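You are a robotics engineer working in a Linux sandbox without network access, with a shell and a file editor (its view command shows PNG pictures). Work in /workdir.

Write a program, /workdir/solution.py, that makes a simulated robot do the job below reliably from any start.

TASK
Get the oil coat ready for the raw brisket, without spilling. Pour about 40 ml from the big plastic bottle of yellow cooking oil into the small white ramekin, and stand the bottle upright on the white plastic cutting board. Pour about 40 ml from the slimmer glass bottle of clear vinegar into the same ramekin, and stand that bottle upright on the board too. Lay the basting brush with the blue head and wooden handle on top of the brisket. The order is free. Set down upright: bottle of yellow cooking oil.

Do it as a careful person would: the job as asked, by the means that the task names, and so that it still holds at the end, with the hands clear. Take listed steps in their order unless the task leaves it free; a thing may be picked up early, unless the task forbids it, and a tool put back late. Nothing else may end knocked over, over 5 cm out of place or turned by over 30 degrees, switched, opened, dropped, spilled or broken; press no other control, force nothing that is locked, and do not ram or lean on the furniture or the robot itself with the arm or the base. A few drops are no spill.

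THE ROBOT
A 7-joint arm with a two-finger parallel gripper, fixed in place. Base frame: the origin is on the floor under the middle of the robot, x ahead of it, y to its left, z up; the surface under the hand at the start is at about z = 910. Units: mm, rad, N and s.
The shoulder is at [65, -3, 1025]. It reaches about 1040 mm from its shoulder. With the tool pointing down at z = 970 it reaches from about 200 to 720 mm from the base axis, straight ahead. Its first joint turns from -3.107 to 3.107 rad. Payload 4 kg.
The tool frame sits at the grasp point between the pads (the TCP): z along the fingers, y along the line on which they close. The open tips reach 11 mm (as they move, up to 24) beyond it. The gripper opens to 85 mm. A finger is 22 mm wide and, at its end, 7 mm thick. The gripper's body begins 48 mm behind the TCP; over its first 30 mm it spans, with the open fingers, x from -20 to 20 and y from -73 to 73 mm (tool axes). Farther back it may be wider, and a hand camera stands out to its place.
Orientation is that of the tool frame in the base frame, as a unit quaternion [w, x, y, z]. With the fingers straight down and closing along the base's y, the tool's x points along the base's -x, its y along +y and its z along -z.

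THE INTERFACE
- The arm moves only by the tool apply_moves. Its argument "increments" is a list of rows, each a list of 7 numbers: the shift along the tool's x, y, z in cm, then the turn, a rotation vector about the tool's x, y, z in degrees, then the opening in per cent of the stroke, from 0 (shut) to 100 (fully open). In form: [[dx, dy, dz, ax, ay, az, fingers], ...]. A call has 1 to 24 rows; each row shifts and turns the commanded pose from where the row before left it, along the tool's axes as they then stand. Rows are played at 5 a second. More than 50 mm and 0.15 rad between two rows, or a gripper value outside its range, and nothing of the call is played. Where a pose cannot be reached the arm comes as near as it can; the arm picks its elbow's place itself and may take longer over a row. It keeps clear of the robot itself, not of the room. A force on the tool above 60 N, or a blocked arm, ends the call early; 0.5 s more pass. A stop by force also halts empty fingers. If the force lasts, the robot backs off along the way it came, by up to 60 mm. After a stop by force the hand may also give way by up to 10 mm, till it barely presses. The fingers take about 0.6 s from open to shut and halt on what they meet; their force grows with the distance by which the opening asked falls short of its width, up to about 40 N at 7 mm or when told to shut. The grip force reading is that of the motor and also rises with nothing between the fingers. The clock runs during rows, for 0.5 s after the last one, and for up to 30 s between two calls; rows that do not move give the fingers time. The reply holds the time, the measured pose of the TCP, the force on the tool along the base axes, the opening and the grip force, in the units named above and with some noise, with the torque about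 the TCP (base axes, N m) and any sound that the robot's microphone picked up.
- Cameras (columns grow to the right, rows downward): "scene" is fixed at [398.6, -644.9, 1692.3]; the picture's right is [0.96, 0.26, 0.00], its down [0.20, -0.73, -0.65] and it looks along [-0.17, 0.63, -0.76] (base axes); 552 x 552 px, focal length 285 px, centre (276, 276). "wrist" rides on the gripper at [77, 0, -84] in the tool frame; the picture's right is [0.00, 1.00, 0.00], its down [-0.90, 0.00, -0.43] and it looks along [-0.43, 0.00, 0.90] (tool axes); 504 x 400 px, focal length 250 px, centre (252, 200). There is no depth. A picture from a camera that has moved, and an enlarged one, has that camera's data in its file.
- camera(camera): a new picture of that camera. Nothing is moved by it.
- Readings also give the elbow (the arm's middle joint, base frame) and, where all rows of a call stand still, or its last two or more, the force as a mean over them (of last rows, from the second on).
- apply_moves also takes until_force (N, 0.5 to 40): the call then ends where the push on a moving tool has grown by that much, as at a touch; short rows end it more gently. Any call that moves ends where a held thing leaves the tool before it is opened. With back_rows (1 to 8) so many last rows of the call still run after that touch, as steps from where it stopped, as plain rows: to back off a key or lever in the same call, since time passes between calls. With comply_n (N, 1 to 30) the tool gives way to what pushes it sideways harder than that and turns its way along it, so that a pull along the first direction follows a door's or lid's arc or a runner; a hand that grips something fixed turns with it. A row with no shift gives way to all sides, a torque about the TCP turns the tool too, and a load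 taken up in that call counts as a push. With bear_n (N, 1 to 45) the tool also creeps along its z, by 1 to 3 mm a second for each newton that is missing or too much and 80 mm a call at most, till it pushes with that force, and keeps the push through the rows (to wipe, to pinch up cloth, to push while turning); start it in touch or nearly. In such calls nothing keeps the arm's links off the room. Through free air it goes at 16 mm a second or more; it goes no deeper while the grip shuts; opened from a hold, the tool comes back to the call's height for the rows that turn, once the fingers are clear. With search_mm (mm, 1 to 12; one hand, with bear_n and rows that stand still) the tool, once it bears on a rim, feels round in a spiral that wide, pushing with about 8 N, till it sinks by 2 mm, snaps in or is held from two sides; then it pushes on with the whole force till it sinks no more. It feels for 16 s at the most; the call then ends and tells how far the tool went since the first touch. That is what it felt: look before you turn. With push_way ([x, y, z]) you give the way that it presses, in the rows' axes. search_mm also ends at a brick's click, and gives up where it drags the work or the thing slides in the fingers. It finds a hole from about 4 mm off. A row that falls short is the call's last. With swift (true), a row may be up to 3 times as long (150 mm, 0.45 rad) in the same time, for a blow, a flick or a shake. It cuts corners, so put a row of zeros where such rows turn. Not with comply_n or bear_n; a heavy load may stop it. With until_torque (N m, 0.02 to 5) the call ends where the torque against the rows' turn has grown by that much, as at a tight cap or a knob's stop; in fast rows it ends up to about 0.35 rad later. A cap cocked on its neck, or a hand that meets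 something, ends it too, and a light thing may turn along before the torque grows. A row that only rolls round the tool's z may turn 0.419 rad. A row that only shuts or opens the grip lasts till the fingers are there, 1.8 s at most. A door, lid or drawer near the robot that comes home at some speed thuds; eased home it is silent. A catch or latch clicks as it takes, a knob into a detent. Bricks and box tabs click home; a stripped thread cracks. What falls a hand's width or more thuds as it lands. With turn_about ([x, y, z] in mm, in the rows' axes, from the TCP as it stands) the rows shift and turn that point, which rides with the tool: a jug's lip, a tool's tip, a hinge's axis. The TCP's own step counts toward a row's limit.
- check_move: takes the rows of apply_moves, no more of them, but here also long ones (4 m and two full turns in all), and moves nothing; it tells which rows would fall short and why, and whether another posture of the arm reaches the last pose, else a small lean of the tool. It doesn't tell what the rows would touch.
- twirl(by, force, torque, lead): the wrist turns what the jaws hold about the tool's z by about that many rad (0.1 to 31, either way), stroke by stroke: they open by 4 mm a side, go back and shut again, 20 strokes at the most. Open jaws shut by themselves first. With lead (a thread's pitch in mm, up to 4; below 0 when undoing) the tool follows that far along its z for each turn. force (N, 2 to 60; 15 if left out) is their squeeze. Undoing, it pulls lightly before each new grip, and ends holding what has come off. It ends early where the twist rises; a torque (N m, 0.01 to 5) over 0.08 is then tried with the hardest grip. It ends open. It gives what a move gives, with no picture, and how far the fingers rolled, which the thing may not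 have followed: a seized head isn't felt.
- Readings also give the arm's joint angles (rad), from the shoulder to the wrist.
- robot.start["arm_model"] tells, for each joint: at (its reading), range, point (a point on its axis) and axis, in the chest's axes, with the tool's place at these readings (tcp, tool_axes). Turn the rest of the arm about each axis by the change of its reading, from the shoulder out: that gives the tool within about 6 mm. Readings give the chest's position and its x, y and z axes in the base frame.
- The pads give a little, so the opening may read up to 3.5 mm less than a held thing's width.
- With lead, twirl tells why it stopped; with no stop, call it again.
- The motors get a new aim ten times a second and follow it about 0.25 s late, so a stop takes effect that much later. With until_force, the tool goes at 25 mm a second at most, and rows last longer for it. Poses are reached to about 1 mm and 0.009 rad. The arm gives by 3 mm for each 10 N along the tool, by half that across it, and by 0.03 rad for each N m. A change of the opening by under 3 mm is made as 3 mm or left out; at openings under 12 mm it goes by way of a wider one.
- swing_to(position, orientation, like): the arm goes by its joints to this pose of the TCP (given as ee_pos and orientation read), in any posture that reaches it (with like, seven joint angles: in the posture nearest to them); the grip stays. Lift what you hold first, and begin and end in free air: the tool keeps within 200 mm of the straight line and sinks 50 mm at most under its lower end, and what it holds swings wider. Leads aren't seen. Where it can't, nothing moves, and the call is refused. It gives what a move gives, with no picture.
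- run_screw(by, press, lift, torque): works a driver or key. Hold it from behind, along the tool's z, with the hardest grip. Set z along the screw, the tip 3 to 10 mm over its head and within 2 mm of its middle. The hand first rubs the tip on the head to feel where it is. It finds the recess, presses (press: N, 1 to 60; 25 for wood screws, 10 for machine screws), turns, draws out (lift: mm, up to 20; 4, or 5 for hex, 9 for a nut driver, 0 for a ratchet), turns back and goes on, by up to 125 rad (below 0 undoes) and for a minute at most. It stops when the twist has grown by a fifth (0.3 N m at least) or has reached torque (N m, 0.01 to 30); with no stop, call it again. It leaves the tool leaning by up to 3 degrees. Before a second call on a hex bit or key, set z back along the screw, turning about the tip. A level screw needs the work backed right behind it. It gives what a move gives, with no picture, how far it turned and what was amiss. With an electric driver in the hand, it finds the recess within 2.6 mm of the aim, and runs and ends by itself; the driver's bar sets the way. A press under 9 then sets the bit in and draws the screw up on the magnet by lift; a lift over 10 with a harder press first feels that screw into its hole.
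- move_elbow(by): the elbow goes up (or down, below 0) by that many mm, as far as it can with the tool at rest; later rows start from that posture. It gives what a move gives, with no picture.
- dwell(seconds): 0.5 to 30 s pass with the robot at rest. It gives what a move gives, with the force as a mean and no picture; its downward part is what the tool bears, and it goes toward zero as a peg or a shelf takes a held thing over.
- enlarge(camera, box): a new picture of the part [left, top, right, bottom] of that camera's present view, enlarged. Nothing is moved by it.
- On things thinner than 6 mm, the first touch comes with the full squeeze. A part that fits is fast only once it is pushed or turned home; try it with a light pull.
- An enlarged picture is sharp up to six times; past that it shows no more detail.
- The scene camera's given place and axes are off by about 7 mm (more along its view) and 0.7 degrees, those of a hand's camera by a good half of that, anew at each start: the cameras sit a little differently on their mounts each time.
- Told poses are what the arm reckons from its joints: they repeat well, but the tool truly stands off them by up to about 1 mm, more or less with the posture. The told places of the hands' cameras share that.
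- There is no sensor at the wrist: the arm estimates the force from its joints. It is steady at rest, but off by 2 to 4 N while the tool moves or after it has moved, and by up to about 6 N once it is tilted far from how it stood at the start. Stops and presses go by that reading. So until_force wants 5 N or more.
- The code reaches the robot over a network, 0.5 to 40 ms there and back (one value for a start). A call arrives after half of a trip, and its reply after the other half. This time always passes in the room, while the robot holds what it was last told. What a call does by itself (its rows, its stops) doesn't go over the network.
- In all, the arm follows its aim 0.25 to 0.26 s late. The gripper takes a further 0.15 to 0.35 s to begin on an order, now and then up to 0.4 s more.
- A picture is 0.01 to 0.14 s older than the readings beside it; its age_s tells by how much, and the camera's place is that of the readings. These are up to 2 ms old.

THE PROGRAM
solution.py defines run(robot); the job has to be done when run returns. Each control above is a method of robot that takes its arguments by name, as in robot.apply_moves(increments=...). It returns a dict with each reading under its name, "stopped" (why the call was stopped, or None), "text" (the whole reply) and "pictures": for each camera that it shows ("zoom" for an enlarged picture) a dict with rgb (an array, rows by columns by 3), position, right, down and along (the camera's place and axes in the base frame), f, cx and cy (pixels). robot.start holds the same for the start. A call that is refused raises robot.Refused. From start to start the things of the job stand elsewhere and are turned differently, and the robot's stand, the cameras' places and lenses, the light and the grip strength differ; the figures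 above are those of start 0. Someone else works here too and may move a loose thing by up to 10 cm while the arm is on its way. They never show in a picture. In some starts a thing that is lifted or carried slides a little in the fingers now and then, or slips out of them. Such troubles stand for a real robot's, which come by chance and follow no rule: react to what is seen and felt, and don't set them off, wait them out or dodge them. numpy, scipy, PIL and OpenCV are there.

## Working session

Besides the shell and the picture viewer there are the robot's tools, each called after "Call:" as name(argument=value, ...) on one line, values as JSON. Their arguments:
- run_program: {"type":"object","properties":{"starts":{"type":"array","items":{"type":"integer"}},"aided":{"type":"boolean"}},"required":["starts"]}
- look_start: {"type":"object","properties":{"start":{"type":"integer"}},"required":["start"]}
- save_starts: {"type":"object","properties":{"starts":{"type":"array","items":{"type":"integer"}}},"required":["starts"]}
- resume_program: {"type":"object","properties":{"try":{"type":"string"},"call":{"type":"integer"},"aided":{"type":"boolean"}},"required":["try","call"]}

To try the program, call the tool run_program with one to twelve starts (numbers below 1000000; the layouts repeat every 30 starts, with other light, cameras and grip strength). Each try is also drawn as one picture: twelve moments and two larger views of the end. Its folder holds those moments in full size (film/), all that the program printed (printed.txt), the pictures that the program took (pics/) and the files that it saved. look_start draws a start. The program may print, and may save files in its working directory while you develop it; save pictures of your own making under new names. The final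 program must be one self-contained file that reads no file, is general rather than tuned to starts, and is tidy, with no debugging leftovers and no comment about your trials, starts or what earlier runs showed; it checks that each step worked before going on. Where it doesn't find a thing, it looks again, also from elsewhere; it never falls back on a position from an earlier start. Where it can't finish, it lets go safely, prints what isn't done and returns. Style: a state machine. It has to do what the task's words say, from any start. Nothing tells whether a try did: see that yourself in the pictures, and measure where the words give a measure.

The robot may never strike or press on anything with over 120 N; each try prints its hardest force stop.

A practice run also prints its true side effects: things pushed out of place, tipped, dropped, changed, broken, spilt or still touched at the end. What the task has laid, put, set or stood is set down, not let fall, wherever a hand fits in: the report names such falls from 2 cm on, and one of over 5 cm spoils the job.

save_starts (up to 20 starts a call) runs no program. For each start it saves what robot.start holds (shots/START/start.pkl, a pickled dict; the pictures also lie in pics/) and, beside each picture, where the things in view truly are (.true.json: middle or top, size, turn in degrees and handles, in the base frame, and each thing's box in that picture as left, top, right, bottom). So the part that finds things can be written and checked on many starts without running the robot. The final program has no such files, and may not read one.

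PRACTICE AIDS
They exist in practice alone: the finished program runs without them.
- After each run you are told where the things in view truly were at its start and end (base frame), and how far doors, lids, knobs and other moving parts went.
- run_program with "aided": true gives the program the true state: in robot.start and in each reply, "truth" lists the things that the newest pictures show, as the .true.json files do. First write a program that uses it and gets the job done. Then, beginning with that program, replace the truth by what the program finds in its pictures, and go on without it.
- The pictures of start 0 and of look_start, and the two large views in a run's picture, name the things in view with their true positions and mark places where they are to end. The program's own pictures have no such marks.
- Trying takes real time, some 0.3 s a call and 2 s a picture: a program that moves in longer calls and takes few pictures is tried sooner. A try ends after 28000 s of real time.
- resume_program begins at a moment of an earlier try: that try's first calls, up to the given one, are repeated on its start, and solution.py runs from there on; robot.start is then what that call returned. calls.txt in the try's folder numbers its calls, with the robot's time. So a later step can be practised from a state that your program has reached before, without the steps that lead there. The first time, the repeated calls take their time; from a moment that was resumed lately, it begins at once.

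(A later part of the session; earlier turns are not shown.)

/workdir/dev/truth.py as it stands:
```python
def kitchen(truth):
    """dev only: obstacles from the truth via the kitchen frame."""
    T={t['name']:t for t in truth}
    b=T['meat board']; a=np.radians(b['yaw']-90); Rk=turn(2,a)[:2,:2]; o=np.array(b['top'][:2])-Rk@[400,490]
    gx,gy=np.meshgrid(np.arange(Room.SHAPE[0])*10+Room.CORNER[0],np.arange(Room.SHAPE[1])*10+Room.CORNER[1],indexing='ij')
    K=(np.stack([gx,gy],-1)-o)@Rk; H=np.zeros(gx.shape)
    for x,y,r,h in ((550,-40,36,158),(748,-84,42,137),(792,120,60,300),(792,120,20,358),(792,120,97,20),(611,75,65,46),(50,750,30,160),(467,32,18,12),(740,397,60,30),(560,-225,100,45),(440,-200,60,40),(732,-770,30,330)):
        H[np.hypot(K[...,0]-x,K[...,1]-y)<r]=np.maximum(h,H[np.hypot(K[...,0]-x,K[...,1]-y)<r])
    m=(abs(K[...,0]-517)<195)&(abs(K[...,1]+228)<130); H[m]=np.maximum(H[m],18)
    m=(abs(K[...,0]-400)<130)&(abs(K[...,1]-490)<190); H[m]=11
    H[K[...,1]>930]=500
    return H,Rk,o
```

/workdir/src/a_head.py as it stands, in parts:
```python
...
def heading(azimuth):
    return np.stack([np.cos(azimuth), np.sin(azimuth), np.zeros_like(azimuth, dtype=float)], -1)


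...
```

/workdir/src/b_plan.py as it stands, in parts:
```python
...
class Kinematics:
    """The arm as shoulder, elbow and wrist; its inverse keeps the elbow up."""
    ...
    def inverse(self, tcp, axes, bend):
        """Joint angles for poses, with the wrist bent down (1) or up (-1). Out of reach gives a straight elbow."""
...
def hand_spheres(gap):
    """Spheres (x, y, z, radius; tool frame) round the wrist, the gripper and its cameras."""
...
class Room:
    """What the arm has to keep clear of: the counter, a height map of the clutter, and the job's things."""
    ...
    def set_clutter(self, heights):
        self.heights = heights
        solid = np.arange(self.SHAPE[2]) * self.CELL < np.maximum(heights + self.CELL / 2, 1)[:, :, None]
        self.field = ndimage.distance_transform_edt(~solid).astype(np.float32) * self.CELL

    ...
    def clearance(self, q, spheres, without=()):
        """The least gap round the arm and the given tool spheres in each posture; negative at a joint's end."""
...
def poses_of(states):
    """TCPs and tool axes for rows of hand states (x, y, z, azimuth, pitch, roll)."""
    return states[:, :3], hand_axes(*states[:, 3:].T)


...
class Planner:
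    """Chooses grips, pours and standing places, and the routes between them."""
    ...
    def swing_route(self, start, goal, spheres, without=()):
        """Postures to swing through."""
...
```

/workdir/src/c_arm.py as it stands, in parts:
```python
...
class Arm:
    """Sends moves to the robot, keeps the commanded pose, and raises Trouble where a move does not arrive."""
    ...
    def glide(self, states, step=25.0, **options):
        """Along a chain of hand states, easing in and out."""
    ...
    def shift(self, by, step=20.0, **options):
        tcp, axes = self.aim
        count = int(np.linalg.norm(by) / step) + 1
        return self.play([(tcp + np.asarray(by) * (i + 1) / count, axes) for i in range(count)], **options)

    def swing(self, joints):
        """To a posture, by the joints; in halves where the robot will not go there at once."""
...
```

View /workdir/dev/m.png

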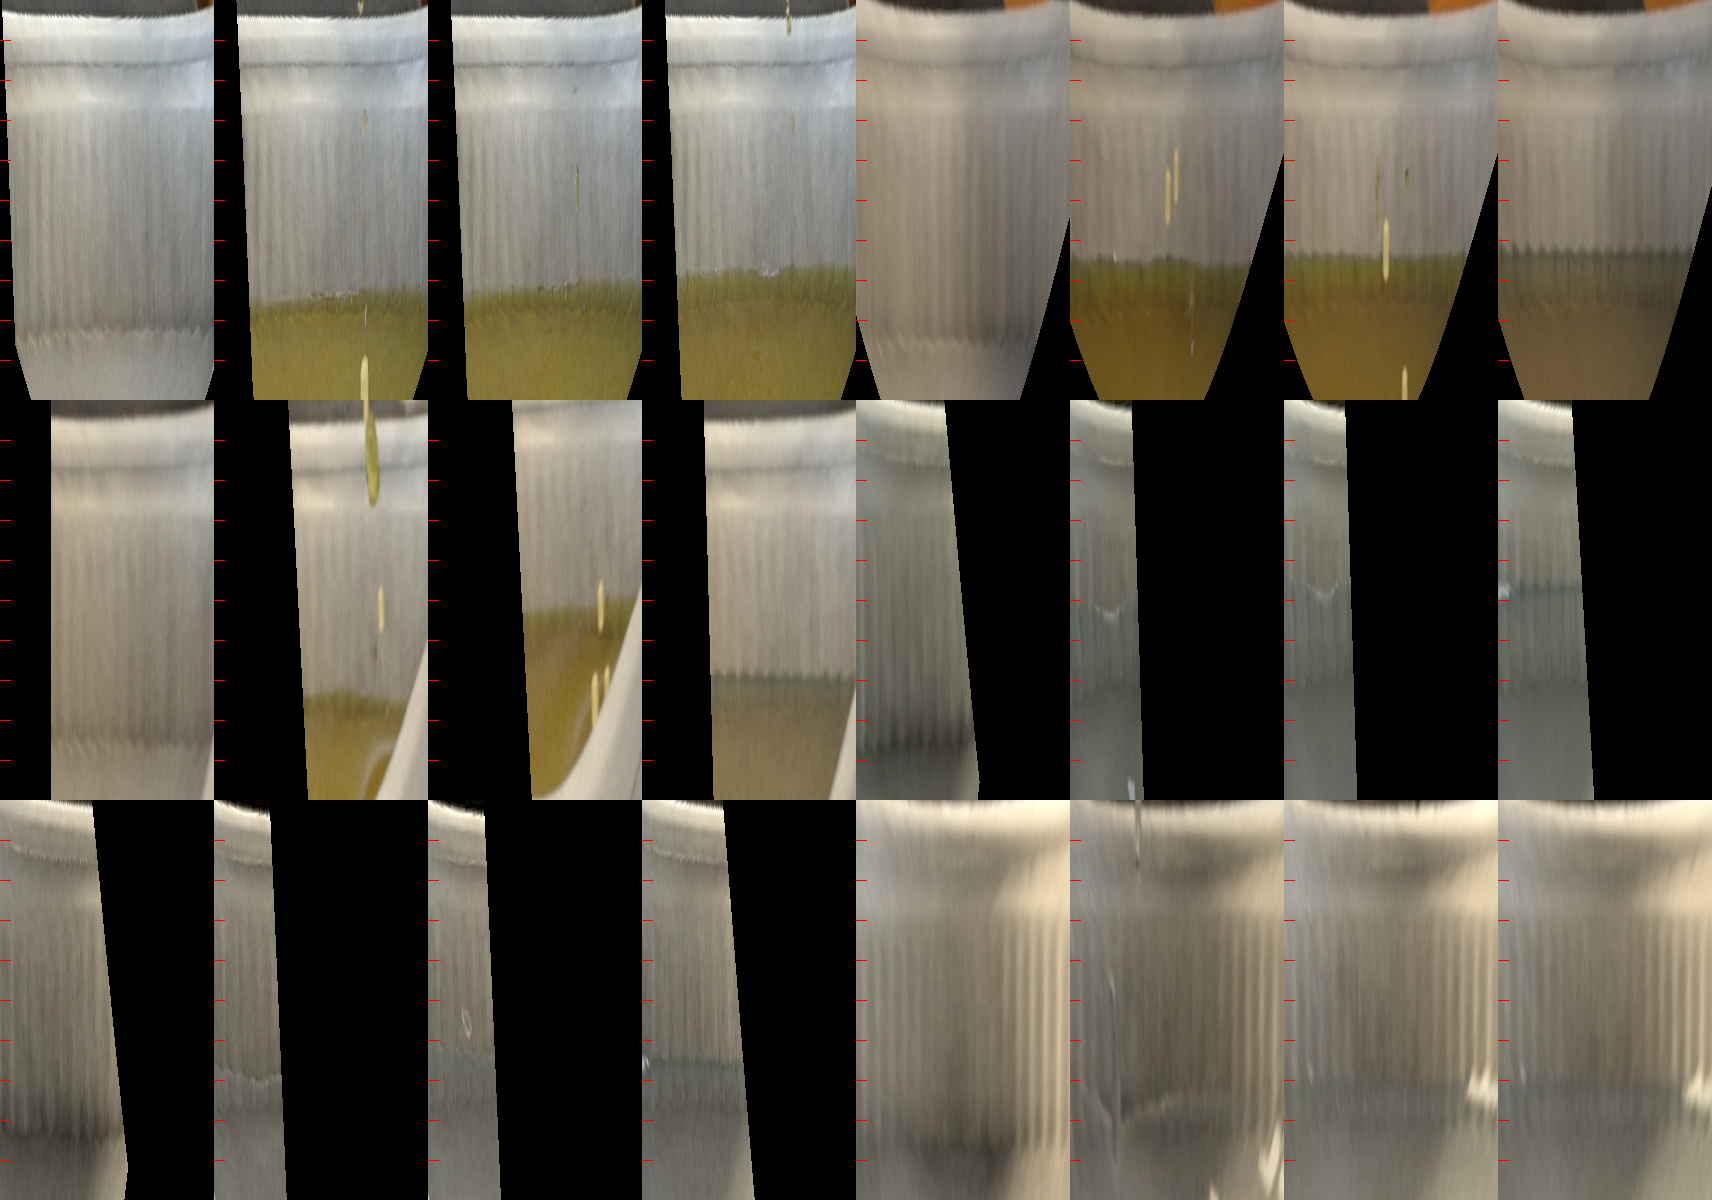

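```bash
cd /workdir; cat > dev/exp_survey.py <<'E'
np.set_printoptions(precision=2,suppress=True,linewidth=170)
import time
def run(robot):
    kin=Kinematics(robot.start); room=Room(kin); P=Planner(kin,room); arm=Arm(robot,kin)
    gx,gy=np.meshgrid(*[np.arange(n)*10+c for n,c in zip(Room.SHAPE[:2],Room.CORNER)],indexing='ij')
    room.set_clutter(np.where(np.hypot(gx-60,gy)>200,330.,0.))
    arm.shift([0,0,1262-arm.tcp[2]],step=30)
    def arc(r,z,pitch,off,azs):
        az=np.radians(azs); return np.column_stack([kin.shoulder[:2]+r*heading(az)[:,:2],np.full(len(az),z),az+np.radians(off),np.full(len(az),np.radians(pitch)),0*az])
    A=arc(350,1390,50,40,np.arange(75,-86,-20.)); B=arc(500,1330,65,0,np.arange(-65,56,30.))
    S=np.vstack([A,B]); Q=kin.inverse(*poses_of(S),1); print(room.clearance(Q,hand_spheres(85)))
    if abs(arm.joints[0]-arm.joints[2])>5: pass
    t0=time.time()
    for q in P.swing_route(arm.joints,Q[0],hand_spheres(85))[1:]:
        arm.swing(q); print('swing',arm.time,arm.joints-q)
    robot.camera(camera='wrist')
    for a,b,q in zip(S,S[1:],Q[1:]):
        arm.glide(np.array([a,b]),step=48); r=robot.camera(camera='wrist'); print(arm.time,r['t'],arm.joints-q,arm.tcp-b[:3],np.array(r['ee_pos'])-arm.tcp,time.time()-t0)
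    robot.camera(camera='scene')
E
cat src/a_head.py <(echo) src/b_plan.py <(echo;echo) src/c_arm.py dev/truth.py dev/exp_survey.py > solution.py; python3 -c "import ast;ast.parse(open('solution.py').read())"
```

```text
(no output)
```

Call:
run_program(starts=[1,2,4,7,16,20,21,28])

```text
start 1: the program crashed; ended at 12 s after 6 calls; force stops 0; side effects: none; picture: runs/015_start1/film.png
truly, at the start (base frame, mm): bottle of cooking oil middle [521.0, -294.0, 1053.0], turned 15.0 degrees; rub bowl middle [334.0, -320.0, 933.0], turned 5.0 degrees; meat board top [700.0, -7.0, 921.0], turned 45.0 degrees; bottle of vinegar middle [486.0, -149.0, 1026.0], turned 57.0 degrees; basting brush middle [672.0, -248.0, 916.0], turned 45.0 degrees; raw beef brisket middle [293.0, -605.0, 932.0]; plastic board middle [700.0, -7.0, 915.0], turned 45.0 degrees
truly, at the end (base frame, mm): bottle of cooking oil middle [521.0, -294.0, 1053.0], turned 15.0 degrees; rub bowl middle [334.0, -320.0, 933.0], turned 5.0 degrees; meat board top [700.0, -7.0, 921.0], turned 45.0 degrees; bottle of vinegar middle [486.0, -149.0, 1026.0], turned 57.0 degrees; basting brush middle [672.0, -248.0, 916.0], turned 45.0 degrees; raw beef brisket middle [293.0, -605.0, 932.0]
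[36.32 50.92 50.92 44.99 40.64 38.52 38.96 41.9  46.87 76.75 76.75 76.75 76.75 40.16]
swing 4.7 [-0.02 -0.05 -0.11  0.02  0.08 -0.01 -0.04]
swing 9.8 [ 0.08 -0.    0.08  0.    0.01 -0.   -0.  ]
Traceback (most recent call last):
  File "solution.py", line 527, in run
    arm.glide(np.array([a,b]),step=48); r=robot.camera(camera='wrist'); print(arm.time,r['t'],arm.joints-q,arm.tcp-b[:3],np.array(r['ee_pos'])-arm.tcp,time.time()-t0)
                                                                                       ~^^^^^
KeyError: 't'

start 2: the program crashed; ended at 16 s after 6 calls; force stops 0; side effects: none; picture: runs/015_start2/film.png
truly, at the start (base frame, mm): bottle of cooking oil middle [542.0, -86.0, 1053.0], turned 53.0 degrees; rub bowl middle [249.0, -130.0, 933.0], turned -74.0 degrees; meat board top [629.0, 205.0, 921.0], turned 45.0 degrees; bottle of vinegar middle [364.0, 12.0, 1026.0], turned -60.0 degrees; basting brush middle [739.0, -165.0, 916.0], turned 131.0 degrees; raw beef brisket middle [222.0, -393.0, 932.0]; salt dial middle [359.0, -276.0, 1066.0], turned to 0.0 degrees (shut -90.0, open 120.0); green oil cap middle [353.0, -166.0, 916.0], turned 45.0 degrees; salt canister middle [361.0, -276.0, 989.0], turned 45.0 degrees; used paper towel middle [476.0, -246.0, 923.0], its own corners [[506.0, -153.0, 911.0], [442.0, -200.0, 938.0], [513.0, -285.0, 936.0], [553.0, -268.0, 910.0]], 61% lying open; roll of paper towels middle [645.0, -334.0, 1069.0], turned 45.0 degrees; paper towel on the roll middle [625.0, -353.0, 1066.0], its own corners [[704.0, -380.0, 930.0], [704.0, -409.0, 1200.0], [630.0, -279.0, 1201.0], [630.0, -279.0, 930.0]], 5% lying open; plastic board middle [629.0, 205.0, 915.0], turned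 45.0 degrees; paper towel on the roll middle [668.0, -338.0, 1067.0], its own corners [[631.0, -279.0, 930.0], [630.0, -279.0, 1201.0], [613.0, -379.0, 1204.0], [609.0, -377.0, 933.0]], 3% lying open
truly, at the end (base frame, mm): bottle of cooking oil middle [542.0, -86.0, 1053.0], turned 53.0 degrees; rub bowl middle [249.0, -130.0, 933.0], turned -74.0 degrees; meat board top [629.0, 205.0, 921.0], turned 45.0 degrees; bottle of vinegar middle [364.0, 12.0, 1026.0], turned -60.0 degrees; basting brush middle [739.0, -165.0, 916.0], turned 131.0 degrees; raw beef brisket middle [222.0, -393.0, 932.0]
truly, parts that move: salt dial turns from -90 (shut) to 120 (open) degrees: 0 at the start, 0 to 0 on the way, 0 at the end
[36.24 50.88 50.89 44.93 40.56 38.42 38.85 41.79 46.78 76.75 76.75 76.75 76.75 39.94]
swing 4.8 [-0.31 -0.08 -0.06 -0.03 -0.17  0.    0.15]
swing 13.8 [-0.19  0.   -0.16  0.   -0.02  0.01  0.01]
Traceback (most recent call last):
  File "solution.py", line 527, in run
    arm.glide(np.array([a,b]),step=48); r=robot.camera(camera='wrist'); print(arm.time,r['t'],arm.joints-q,arm.tcp-b[:3],np.array(r['ee_pos'])-arm.tcp,time.time()-t0)
                                                                                       ~^^^^^
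KeyError: 't'

start 4: the program crashed; ended at 8 s after 5 calls; force stops 0; side effects: none; picture: runs/015_start4/film.png
truly, at the start (base frame, mm): bottle of cooking oil middle [293.0, 450.0, 1053.0], turned 105.0 degrees; rub bowl middle [317.0, 259.0, 933.0], turned 149.0 degrees; meat board top [7.0, 629.0, 921.0], turned 135.0 degrees; bottle of vinegar middle [209.0, 359.0, 1026.0], turned -137.0 degrees; basting brush middle [247.0, 601.0, 916.0], turned 135.0 degrees; raw beef brisket middle [605.0, 222.0, 932.0]; salt dial middle [488.0, 359.0, 1066.0], turned to 0.0 degrees (shut -90.0, open 120.0); green oil cap middle [378.0, 353.0, 916.0], turned 135.0 degrees; salt canister middle [488.0, 361.0, 989.0], turned 135.0 degrees; used paper towel middle [458.0, 476.0, 923.0], its own corners [[365.0, 506.0, 911.0], [412.0, 442.0, 938.0], [497.0, 513.0, 936.0], [480.0, 553.0, 910.0]], 61% lying open
truly, at the end (base frame, mm): bottle of cooking oil middle [293.0, 450.0, 1053.0], turned 105.0 degrees; rub bowl middle [317.0, 259.0, 933.0], turned 149.0 degrees; meat board top [7.0, 629.0, 921.0], turned 135.0 degrees; bottle of vinegar middle [209.0, 359.0, 1026.0], turned -137.0 degrees; basting brush middle [247.0, 601.0, 916.0], turned 135.0 degrees; raw beef brisket middle [605.0, 222.0, 932.0]; salt dial middle [488.0, 359.0, 1066.0], turned to 0.0 degrees (shut -90.0, open 120.0)
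truly, parts that move: salt dial turns from -90 (shut) to 120 (open) degrees: 0 at the start, 0 to 0 on the way, 0 at the end
[36.16 50.74 50.71 44.76 40.39 38.25 38.7  41.64 46.64 76.75 76.75 76.75 76.75 39.96]
swing 5.7 [ 0.01 -0.    0.01  0.    0.    0.    0.  ]
Traceback (most recent call last):
  File "solution.py", line 527, in run
    arm.glide(np.array([a,b]),step=48); r=robot.camera(camera='wrist'); print(arm.time,r['t'],arm.joints-q,arm.tcp-b[:3],np.array(r['ee_pos'])-arm.tcp,time.time()-t0)
                                                                                       ~^^^^^
KeyError: 't'

start 7: the program crashed; ended at 11 s after 6 calls; force stops 0; side effects: none; picture: runs/015_start7/film.png
truly, at the start (base frame, mm): bottle of cooking oil middle [476.0, 161.0, 1053.0], turned 60.0 degrees; rub bowl middle [373.0, 24.0, 933.0], turned -20.0 degrees; meat board top [400.0, 490.0, 921.0], turned 90.0 degrees; bottle of vinegar middle [352.0, 202.0, 1026.0], turned 124.0 degrees; basting brush middle [550.0, 300.0, 916.0], turned 90.0 degrees; raw beef brisket middle [535.0, -221.0, 932.0]; salt dial middle [549.0, -41.0, 1066.0], turned to 0.0 degrees (shut -90.0, open 120.0); salt canister middle [550.0, -40.0, 989.0], turned 90.0 degrees; green oil cap middle [467.0, 32.0, 916.0], turned 90.0 degrees; used paper towel middle [611.0, 64.0, 923.0], its own corners [[566.0, 150.0, 911.0], [554.0, 71.0, 938.0], [664.0, 62.0, 936.0], [681.0, 102.0, 910.0]], 61% lying open
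truly, at the end (base frame, mm): bottle of cooking oil middle [476.0, 161.0, 1053.0], turned 60.0 degrees; rub bowl middle [373.0, 24.0, 933.0], turned -20.0 degrees; meat board top [400.0, 490.0, 921.0], turned 90.0 degrees; bottle of vinegar middle [352.0, 202.0, 1026.0], turned 124.0 degrees; basting brush middle [550.0, 300.0, 916.0], turned 90.0 degrees; raw beef brisket middle [535.0, -221.0, 932.0]
truly, parts that move: salt dial turns from -90 (shut) to 120 (open) degrees: 0 at the start, 0 to 0 on the way, 0 at the end
[36.23 50.82 50.78 44.81 40.42 38.27 38.71 41.67 46.68 76.75 76.75 76.75 76.75 39.95]
swing 4.4 [-0.03 -0.06 -0.12  0.02  0.09 -0.01 -0.04]
swing 9.0 [ 0.14 -0.01  0.13  0.01  0.01 -0.01 -0.  ]
Traceback (most recent call last):
  File "solution.py", line 527, in run
    arm.glide(np.array([a,b]),step=48); r=robot.camera(camera='wrist'); print(arm.time,r['t'],arm.joints-q,arm.tcp-b[:3],np.array(r['ee_pos'])-arm.tcp,time.time()-t0)
                                                                                       ~^^^^^
KeyError: 't'

start 16: the program crashed; ended at 8 s after 5 calls; force stops 0; side effects: none; picture: runs/015_start16/film.png
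truly, at the start (base frame, mm): bottle of cooking oil middle [426.0, 211.0, 1053.0], turned 60.0 degrees; rub bowl middle [304.0, 69.0, 933.0], turned -75.0 degrees; meat board top [350.0, 540.0, 921.0], turned 90.0 degrees; bottle of vinegar middle [340.0, 313.0, 1026.0], turned 90.0 degrees; basting brush middle [521.0, 454.0, 916.0], turned -90.0 degrees; raw beef brisket middle [485.0, -171.0, 932.0]; plastic board middle [350.0, 540.0, 915.0], turned 90.0 degrees
truly, at the end (base frame, mm): bottle of cooking oil middle [426.0, 211.0, 1053.0], turned 60.0 degrees; rub bowl middle [304.0, 69.0, 933.0], turned -75.0 degrees; meat board top [350.0, 540.0, 921.0], turned 90.0 degrees; bottle of vinegar middle [340.0, 313.0, 1026.0], turned 90.0 degrees; basting brush middle [521.0, 454.0, 916.0], turned -90.0 degrees; raw beef brisket middle [485.0, -171.0, 932.0]
[36.03 50.66 50.69 44.74 40.36 38.23 38.66 41.6  46.58 76.75 76.75 76.75 76.75 39.81]
swing 6.0 [-0.12  0.   -0.1  -0.01 -0.01  0.01  0.01]
Traceback (most recent call last):
  File "solution.py", line 527, in run
    arm.glide(np.array([a,b]),step=48); r=robot.camera(camera='wrist'); print(arm.time,r['t'],arm.joints-q,arm.tcp-b[:3],np.array(r['ee_pos'])-arm.tcp,time.time()-t0)
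                                                                                       ~^^^^^
KeyError: 't'

start 20: the program crashed; ended at 7 s after 5 calls; force stops 0; side effects: none; picture: runs/015_start20/film.png
truly, at the start (base frame, mm): bottle of cooking oil middle [532.0, 255.0, 1053.0], turned 9.0 degrees; rub bowl middle [418.0, 64.0, 933.0], turned -94.0 degrees; meat board top [450.0, 540.0, 921.0], turned 90.0 degrees; bottle of vinegar middle [393.0, 254.0, 1026.0], turned -140.0 degrees; basting brush middle [744.0, 350.0, 916.0], turned 10.0 degrees; raw beef brisket middle [585.0, -171.0, 932.0]; plastic board middle [450.0, 540.0, 915.0], turned 90.0 degrees
truly, at the end (base frame, mm): bottle of cooking oil middle [532.0, 255.0, 1053.0], turned 9.0 degrees; rub bowl middle [418.0, 64.0, 933.0], turned -94.0 degrees; meat board top [450.0, 540.0, 921.0], turned 90.0 degrees; bottle of vinegar middle [393.0, 254.0, 1026.0], turned -140.0 degrees; basting brush middle [744.0, 350.0, 916.0], turned 10.0 degrees; raw beef brisket middle [585.0, -171.0, 932.0]
[36.16 50.77 50.76 44.77 40.38 38.23 38.67 41.63 46.64 76.75 76.75 76.75 76.75 39.86]
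swing 5.5 [-0.02  0.   -0.02 -0.    0.    0.    0.  ]
Traceback (most recent call last):
  File "solution.py", line 527, in run
    arm.glide(np.array([a,b]),step=48); r=robot.camera(camera='wrist'); print(arm.time,r['t'],arm.joints-q,arm.tcp-b[:3],np.array(r['ee_pos'])-arm.tcp,time.time()-t0)
                                                                                       ~^^^^^
KeyError: 't'

start 21: the program crashed; ended at 9 s after 5 calls; force stops 0; side effects: none; picture: runs/015_start21/film.png
truly, at the start (base frame, mm): bottle of cooking oil middle [309.0, 392.0, 1053.0], turned 92.0 degrees; rub bowl middle [313.0, 229.0, 933.0], turned 116.0 degrees; meat board top [350.0, 740.0, 921.0], turned 90.0 degrees; bottle of vinegar middle [568.0, 494.0, 1026.0], turned 1.0 degrees; basting brush middle [500.0, 550.0, 916.0], turned 90.0 degrees; raw beef brisket middle [485.0, 29.0, 932.0]; salt dial middle [499.0, 209.0, 1066.0], turned to 0.0 degrees (shut -90.0, open 120.0); salt canister middle [500.0, 210.0, 989.0], turned 90.0 degrees; green oil cap middle [417.0, 282.0, 916.0], turned 90.0 degrees; grey baking sheet middle [467.0, 22.0, 919.0], turned 89.0 degrees; used paper towel middle [560.0, 314.0, 923.0], its own corners [[516.0, 400.0, 911.0], [504.0, 321.0, 938.0], [614.0, 312.0, 936.0], [631.0, 352.0, 910.0]], 61% lying open; pepper lid middle [697.0, 166.0, 1039.0], turned 55.0 degrees; jar of black pepper middle [697.0, 166.0, 977.0], turned 55.0 degrees; utensil drawer middle [492.0, 190.0, 758.0], slid to 0.0 (shut 0.0, open 385.0)
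truly, at the end (base frame, mm): bottle of cooking oil middle [309.0, 392.0, 1053.0], turned 92.0 degrees; rub bowl middle [313.0, 229.0, 933.0], turned 116.0 degrees; meat board top [350.0, 740.0, 921.0], turned 90.0 degrees; bottle of vinegar middle [568.0, 494.0, 1026.0], turned 1.0 degrees; basting brush middle [500.0, 550.0, 916.0], turned 90.0 degrees; raw beef brisket middle [485.0, 29.0, 932.0]; salt dial middle [499.0, 209.0, 1066.0], turned to 0.0 degrees (shut -90.0, open 120.0)
truly, parts that move: salt dial turns from -90 (shut) to 120 (open) degrees: 0 at the start, 0 to 0 on the way, 0 at the end; utensil drawer slides from 0 (shut) to 385 (open) mm: 0 at the start, 0 to 0 on the way, 0 at the end
[36.05 50.7  50.78 44.9  40.59 38.48 38.92 41.82 46.75 76.75 76.75 76.75 76.75 40.04]
swing 7.1 [-0.03  0.   -0.02 -0.   -0.    0.01  0.  ]
Traceback (most recent call last):
  File "solution.py", line 527, in run
    arm.glide(np.array([a,b]),step=48); r=robot.camera(camera='wrist'); print(arm.time,r['t'],arm.joints-q,arm.tcp-b[:3],np.array(r['ee_pos'])-arm.tcp,time.time()-t0)
                                                                                       ~^^^^^
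KeyError: 't'

start 28: the program crashed; ended at 18 s after 6 calls; force stops 0; side effects: none; picture: runs/015_start28/film.png
truly, at the start (base frame, mm): bottle of cooking oil middle [518.0, 55.0, 1053.0], turned -158.0 degrees; rub bowl middle [399.0, -54.0, 933.0], turned 81.0 degrees; meat board top [771.0, 276.0, 921.0], turned 45.0 degrees; bottle of vinegar middle [603.0, 122.0, 1026.0], turned 45.0 degrees; basting brush middle [742.0, 35.0, 916.0], turned 45.0 degrees; raw beef brisket middle [363.0, -322.0, 932.0]; salt dial middle [500.0, -206.0, 1066.0], turned to 0.0 degrees (shut -90.0, open 120.0); salt canister middle [502.0, -205.0, 989.0], turned 45.0 degrees; grey baking sheet middle [345.0, -315.0, 919.0], turned 44.0 degrees; pepper lid middle [611.0, -376.0, 1039.0], turned 10.0 degrees; green oil cap middle [494.0, -96.0, 916.0], turned 45.0 degrees; jar of black pepper middle [611.0, -376.0, 977.0], turned 10.0 degrees; used paper towel middle [618.0, -175.0, 923.0], its own corners [[647.0, -83.0, 911.0], [583.0, -130.0, 938.0], [654.0, -214.0, 936.0], [695.0, -197.0, 910.0]], 61% lying open; paper towel on the roll middle [766.0, -282.0, 1066.0], its own corners [[846.0, -309.0, 930.0], [845.0, -339.0, 1200.0], [771.0, -209.0, 1201.0], [772.0, -209.0, 930.0]], 5% lying open; roll of paper towels middle [786.0, -263.0, 1069.0], turned 45.0 degrees; utensil drawer middle [482.0, -214.0, 758.0], slid to 0.0 (shut 0.0, open 385.0)
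truly, at the end (base frame, mm): bottle of cooking oil middle [518.0, 55.0, 1053.0], turned -158.0 degrees; rub bowl middle [399.0, -54.0, 933.0], turned 81.0 degrees; meat board top [771.0, 276.0, 921.0], turned 45.0 degrees; bottle of vinegar middle [603.0, 122.0, 1026.0], turned 45.0 degrees; basting brush middle [742.0, 35.0, 916.0], turned 45.0 degrees; raw beef brisket middle [363.0, -322.0, 932.0]
truly, parts that move: salt dial turns from -90 (shut) to 120 (open) degrees: 0 at the start, 0 to 0 on the way, 0 at the end; utensil drawer slides from 0 (shut) to 385 (open) mm: 0 at the start, 0 to 0 on the way, 0 at the end
[36.46 50.92 50.92 45.14 40.79 38.68 39.12 42.05 47.02 76.75 76.75 76.75 76.75 40.3 ]
swing 5.7 [-0.07  0.   -0.08  0.    0.01  0.   -0.01]
swing 15.4 [-0.09  0.   -0.08 -0.   -0.01  0.01  0.01]
Traceback (most recent call last):
  File "solution.py", line 527, in run
    arm.glide(np.array([a,b]),step=48); r=robot.camera(camera='wrist'); print(arm.time,r['t'],arm.joints-q,arm.tcp-b[:3],np.array(r['ee_pos'])-arm.tcp,time.time()-t0)
                                                                                       ~^^^^^
KeyError: 't'
```

```bash
cd /workdir; ls; ls src dev; wc -l src/* dev/*.py; cat src/a_head.py
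```

```text
dev
pics
runs
shots
solution.py
src
start0
dev:
base.py
cover.py
cover2.py
exp_hold.py
exp_survey.py
kin.py
last.sh
list.py
m.png
mont.py
plantest.py
pourmap.py
rect.py
t.py
truth.py
vis.py

src:
a_head.py
b_plan.py
c_arm.py
d_view.py
   99 src/a_head.py
  306 src/b_plan.py
   89 src/c_arm.py
   94 src/d_view.py
   54 dev/base.py
   35 dev/cover.py
   26 dev/cover2.py
   56 dev/exp_hold.py
   19 dev/exp_survey.py
   37 dev/kin.py
   13 dev/list.py
   10 dev/mont.py
   28 dev/plantest.py
   24 dev/pourmap.py
   22 dev/rect.py
   17 dev/t.py
   12 dev/truth.py
   11 dev/vis.py
  952 total
"""Pours oil and vinegar into the ramekin, stands both bottles on the board and lays the brush on the brisket.

All lengths are mm in the base frame, and all angles are rad unless a name says otherwise.
"""
from dataclasses import dataclass

import cv2
import numpy as np
from scipy import ndimage, optimize
from scipy.sparse import csgraph
from scipy.spatial.transform import Rotation

COUNTER = 910.0
UP = np.array([0.0, 0.0, 1.0])
STROKE = 85.0
HAND_CAMERA = np.array([77.0, 0.0, -84.0])

BOARD_THICKNESS = 11.0
RAMEKIN_RADIUS, RAMEKIN_HEIGHT = 44.5, 46.0
BRUSH_LENGTH = 206.0
DOSE_ML = 40.0


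@dataclass(frozen=True)
class Bottle:
    """The shape of a bottle, and how it is held and tipped. Heights count from its foot, tilts are degrees."""
    name: str
    height: float
    tiers: tuple            # (radius, top) of the stacked cylinders that enclose it
    mouth_radius: float
    ring_height: float      # the coloured ring on its neck
    ring_radius: float
    grip_height: float
    grip_width: float
    come_down: float        # the open fingers pass this much above the grip
    ready_tilt: float       # safe anywhere
    dry_tilt: float         # from here on it may pour
    usual_tilt: float
    last_tilt: float
    throw: float            # how far the stream lands beyond the lip
    pitches: tuple          # (downward pitch of the pouring hand, its cost)
    density: float


OIL = Bottle(name="oil", height=286.0, tiers=((54, 205), (43, 235), (30, 260), (18, 286)), mouth_radius=13.0,
             ring_height=275.0, ring_radius=16.5, grip_height=277.0, grip_width=29.0, come_down=0.0,
             ready_tilt=65.0, dry_tilt=86.0, usual_tilt=98.0, last_tilt=112.0, throw=10.0,
             pitches=((0, 0.3), (15, 0.0), (30, 0.8), (45, 2.5)), density=0.92)
VINEGAR = Bottle(name="vinegar", height=233.0, tiers=((33, 155), (25, 180), (16, 233)), mouth_radius=10.0,
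                 ring_height=217.0, ring_radius=15.5, grip_height=122.0, grip_width=65.0, come_down=0.0,
                 ready_tilt=52.0, dry_tilt=70.0, usual_tilt=84.0, last_tilt=100.0, throw=10.0,
                 pitches=((0, 0.3), (15, 0.0), (30, 0.8), (45, 2.5)), density=1.0)


class Trouble(Exception):
    """A step did not work out."""


# ---------------------------------------------------------------- geometry

def unit(v):
    return np.asarray(v, float) / np.linalg.norm(v)


def wrap(angle, period=2 * np.pi):
    return (angle + period / 2) % period - period / 2


def heading(azimuth):
    return np.stack([np.cos(azimuth), np.sin(azimuth), np.zeros_like(azimuth, dtype=float)], -1)


def turn(axis, angle):
    """Rotation matrices about one coordinate axis (0, 1 or 2)."""
    angle = np.asarray(angle, float)
    i, j = (axis + 1) % 3, (axis + 2) % 3
    out = np.zeros(angle.shape + (3, 3))
    out[..., axis, axis] = 1
    out[..., i, i] = out[..., j, j] = np.cos(angle)
    out[..., j, i], out[..., i, j] = np.sin(angle), -np.sin(angle)
    return out


def hand_axes(azimuth, pitch=0.0, roll=0.0):
    """The tool pointing along an azimuth with its camera on top, pitched down, then rolled about the fingers."""
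    level = np.array([[0.0, 0.0, 1.0], [0.0, -1.0, 0.0], [1.0, 0.0, 0.0]])
    return turn(2, azimuth) @ turn(1, pitch) @ level @ turn(2, roll)


def circle(centre, radius, z, count=48):
    return np.array([centre[0], centre[1], z]) + radius * heading(np.arange(count) * 2 * np.pi / count)


def segment_distance(points, a, b):
    along = b - a
    share = np.clip(((points - a) * along).sum(-1) / (along * along).sum(-1), 0, 1)
    return np.linalg.norm(points - a - share[..., None] * along, axis=-1)
```

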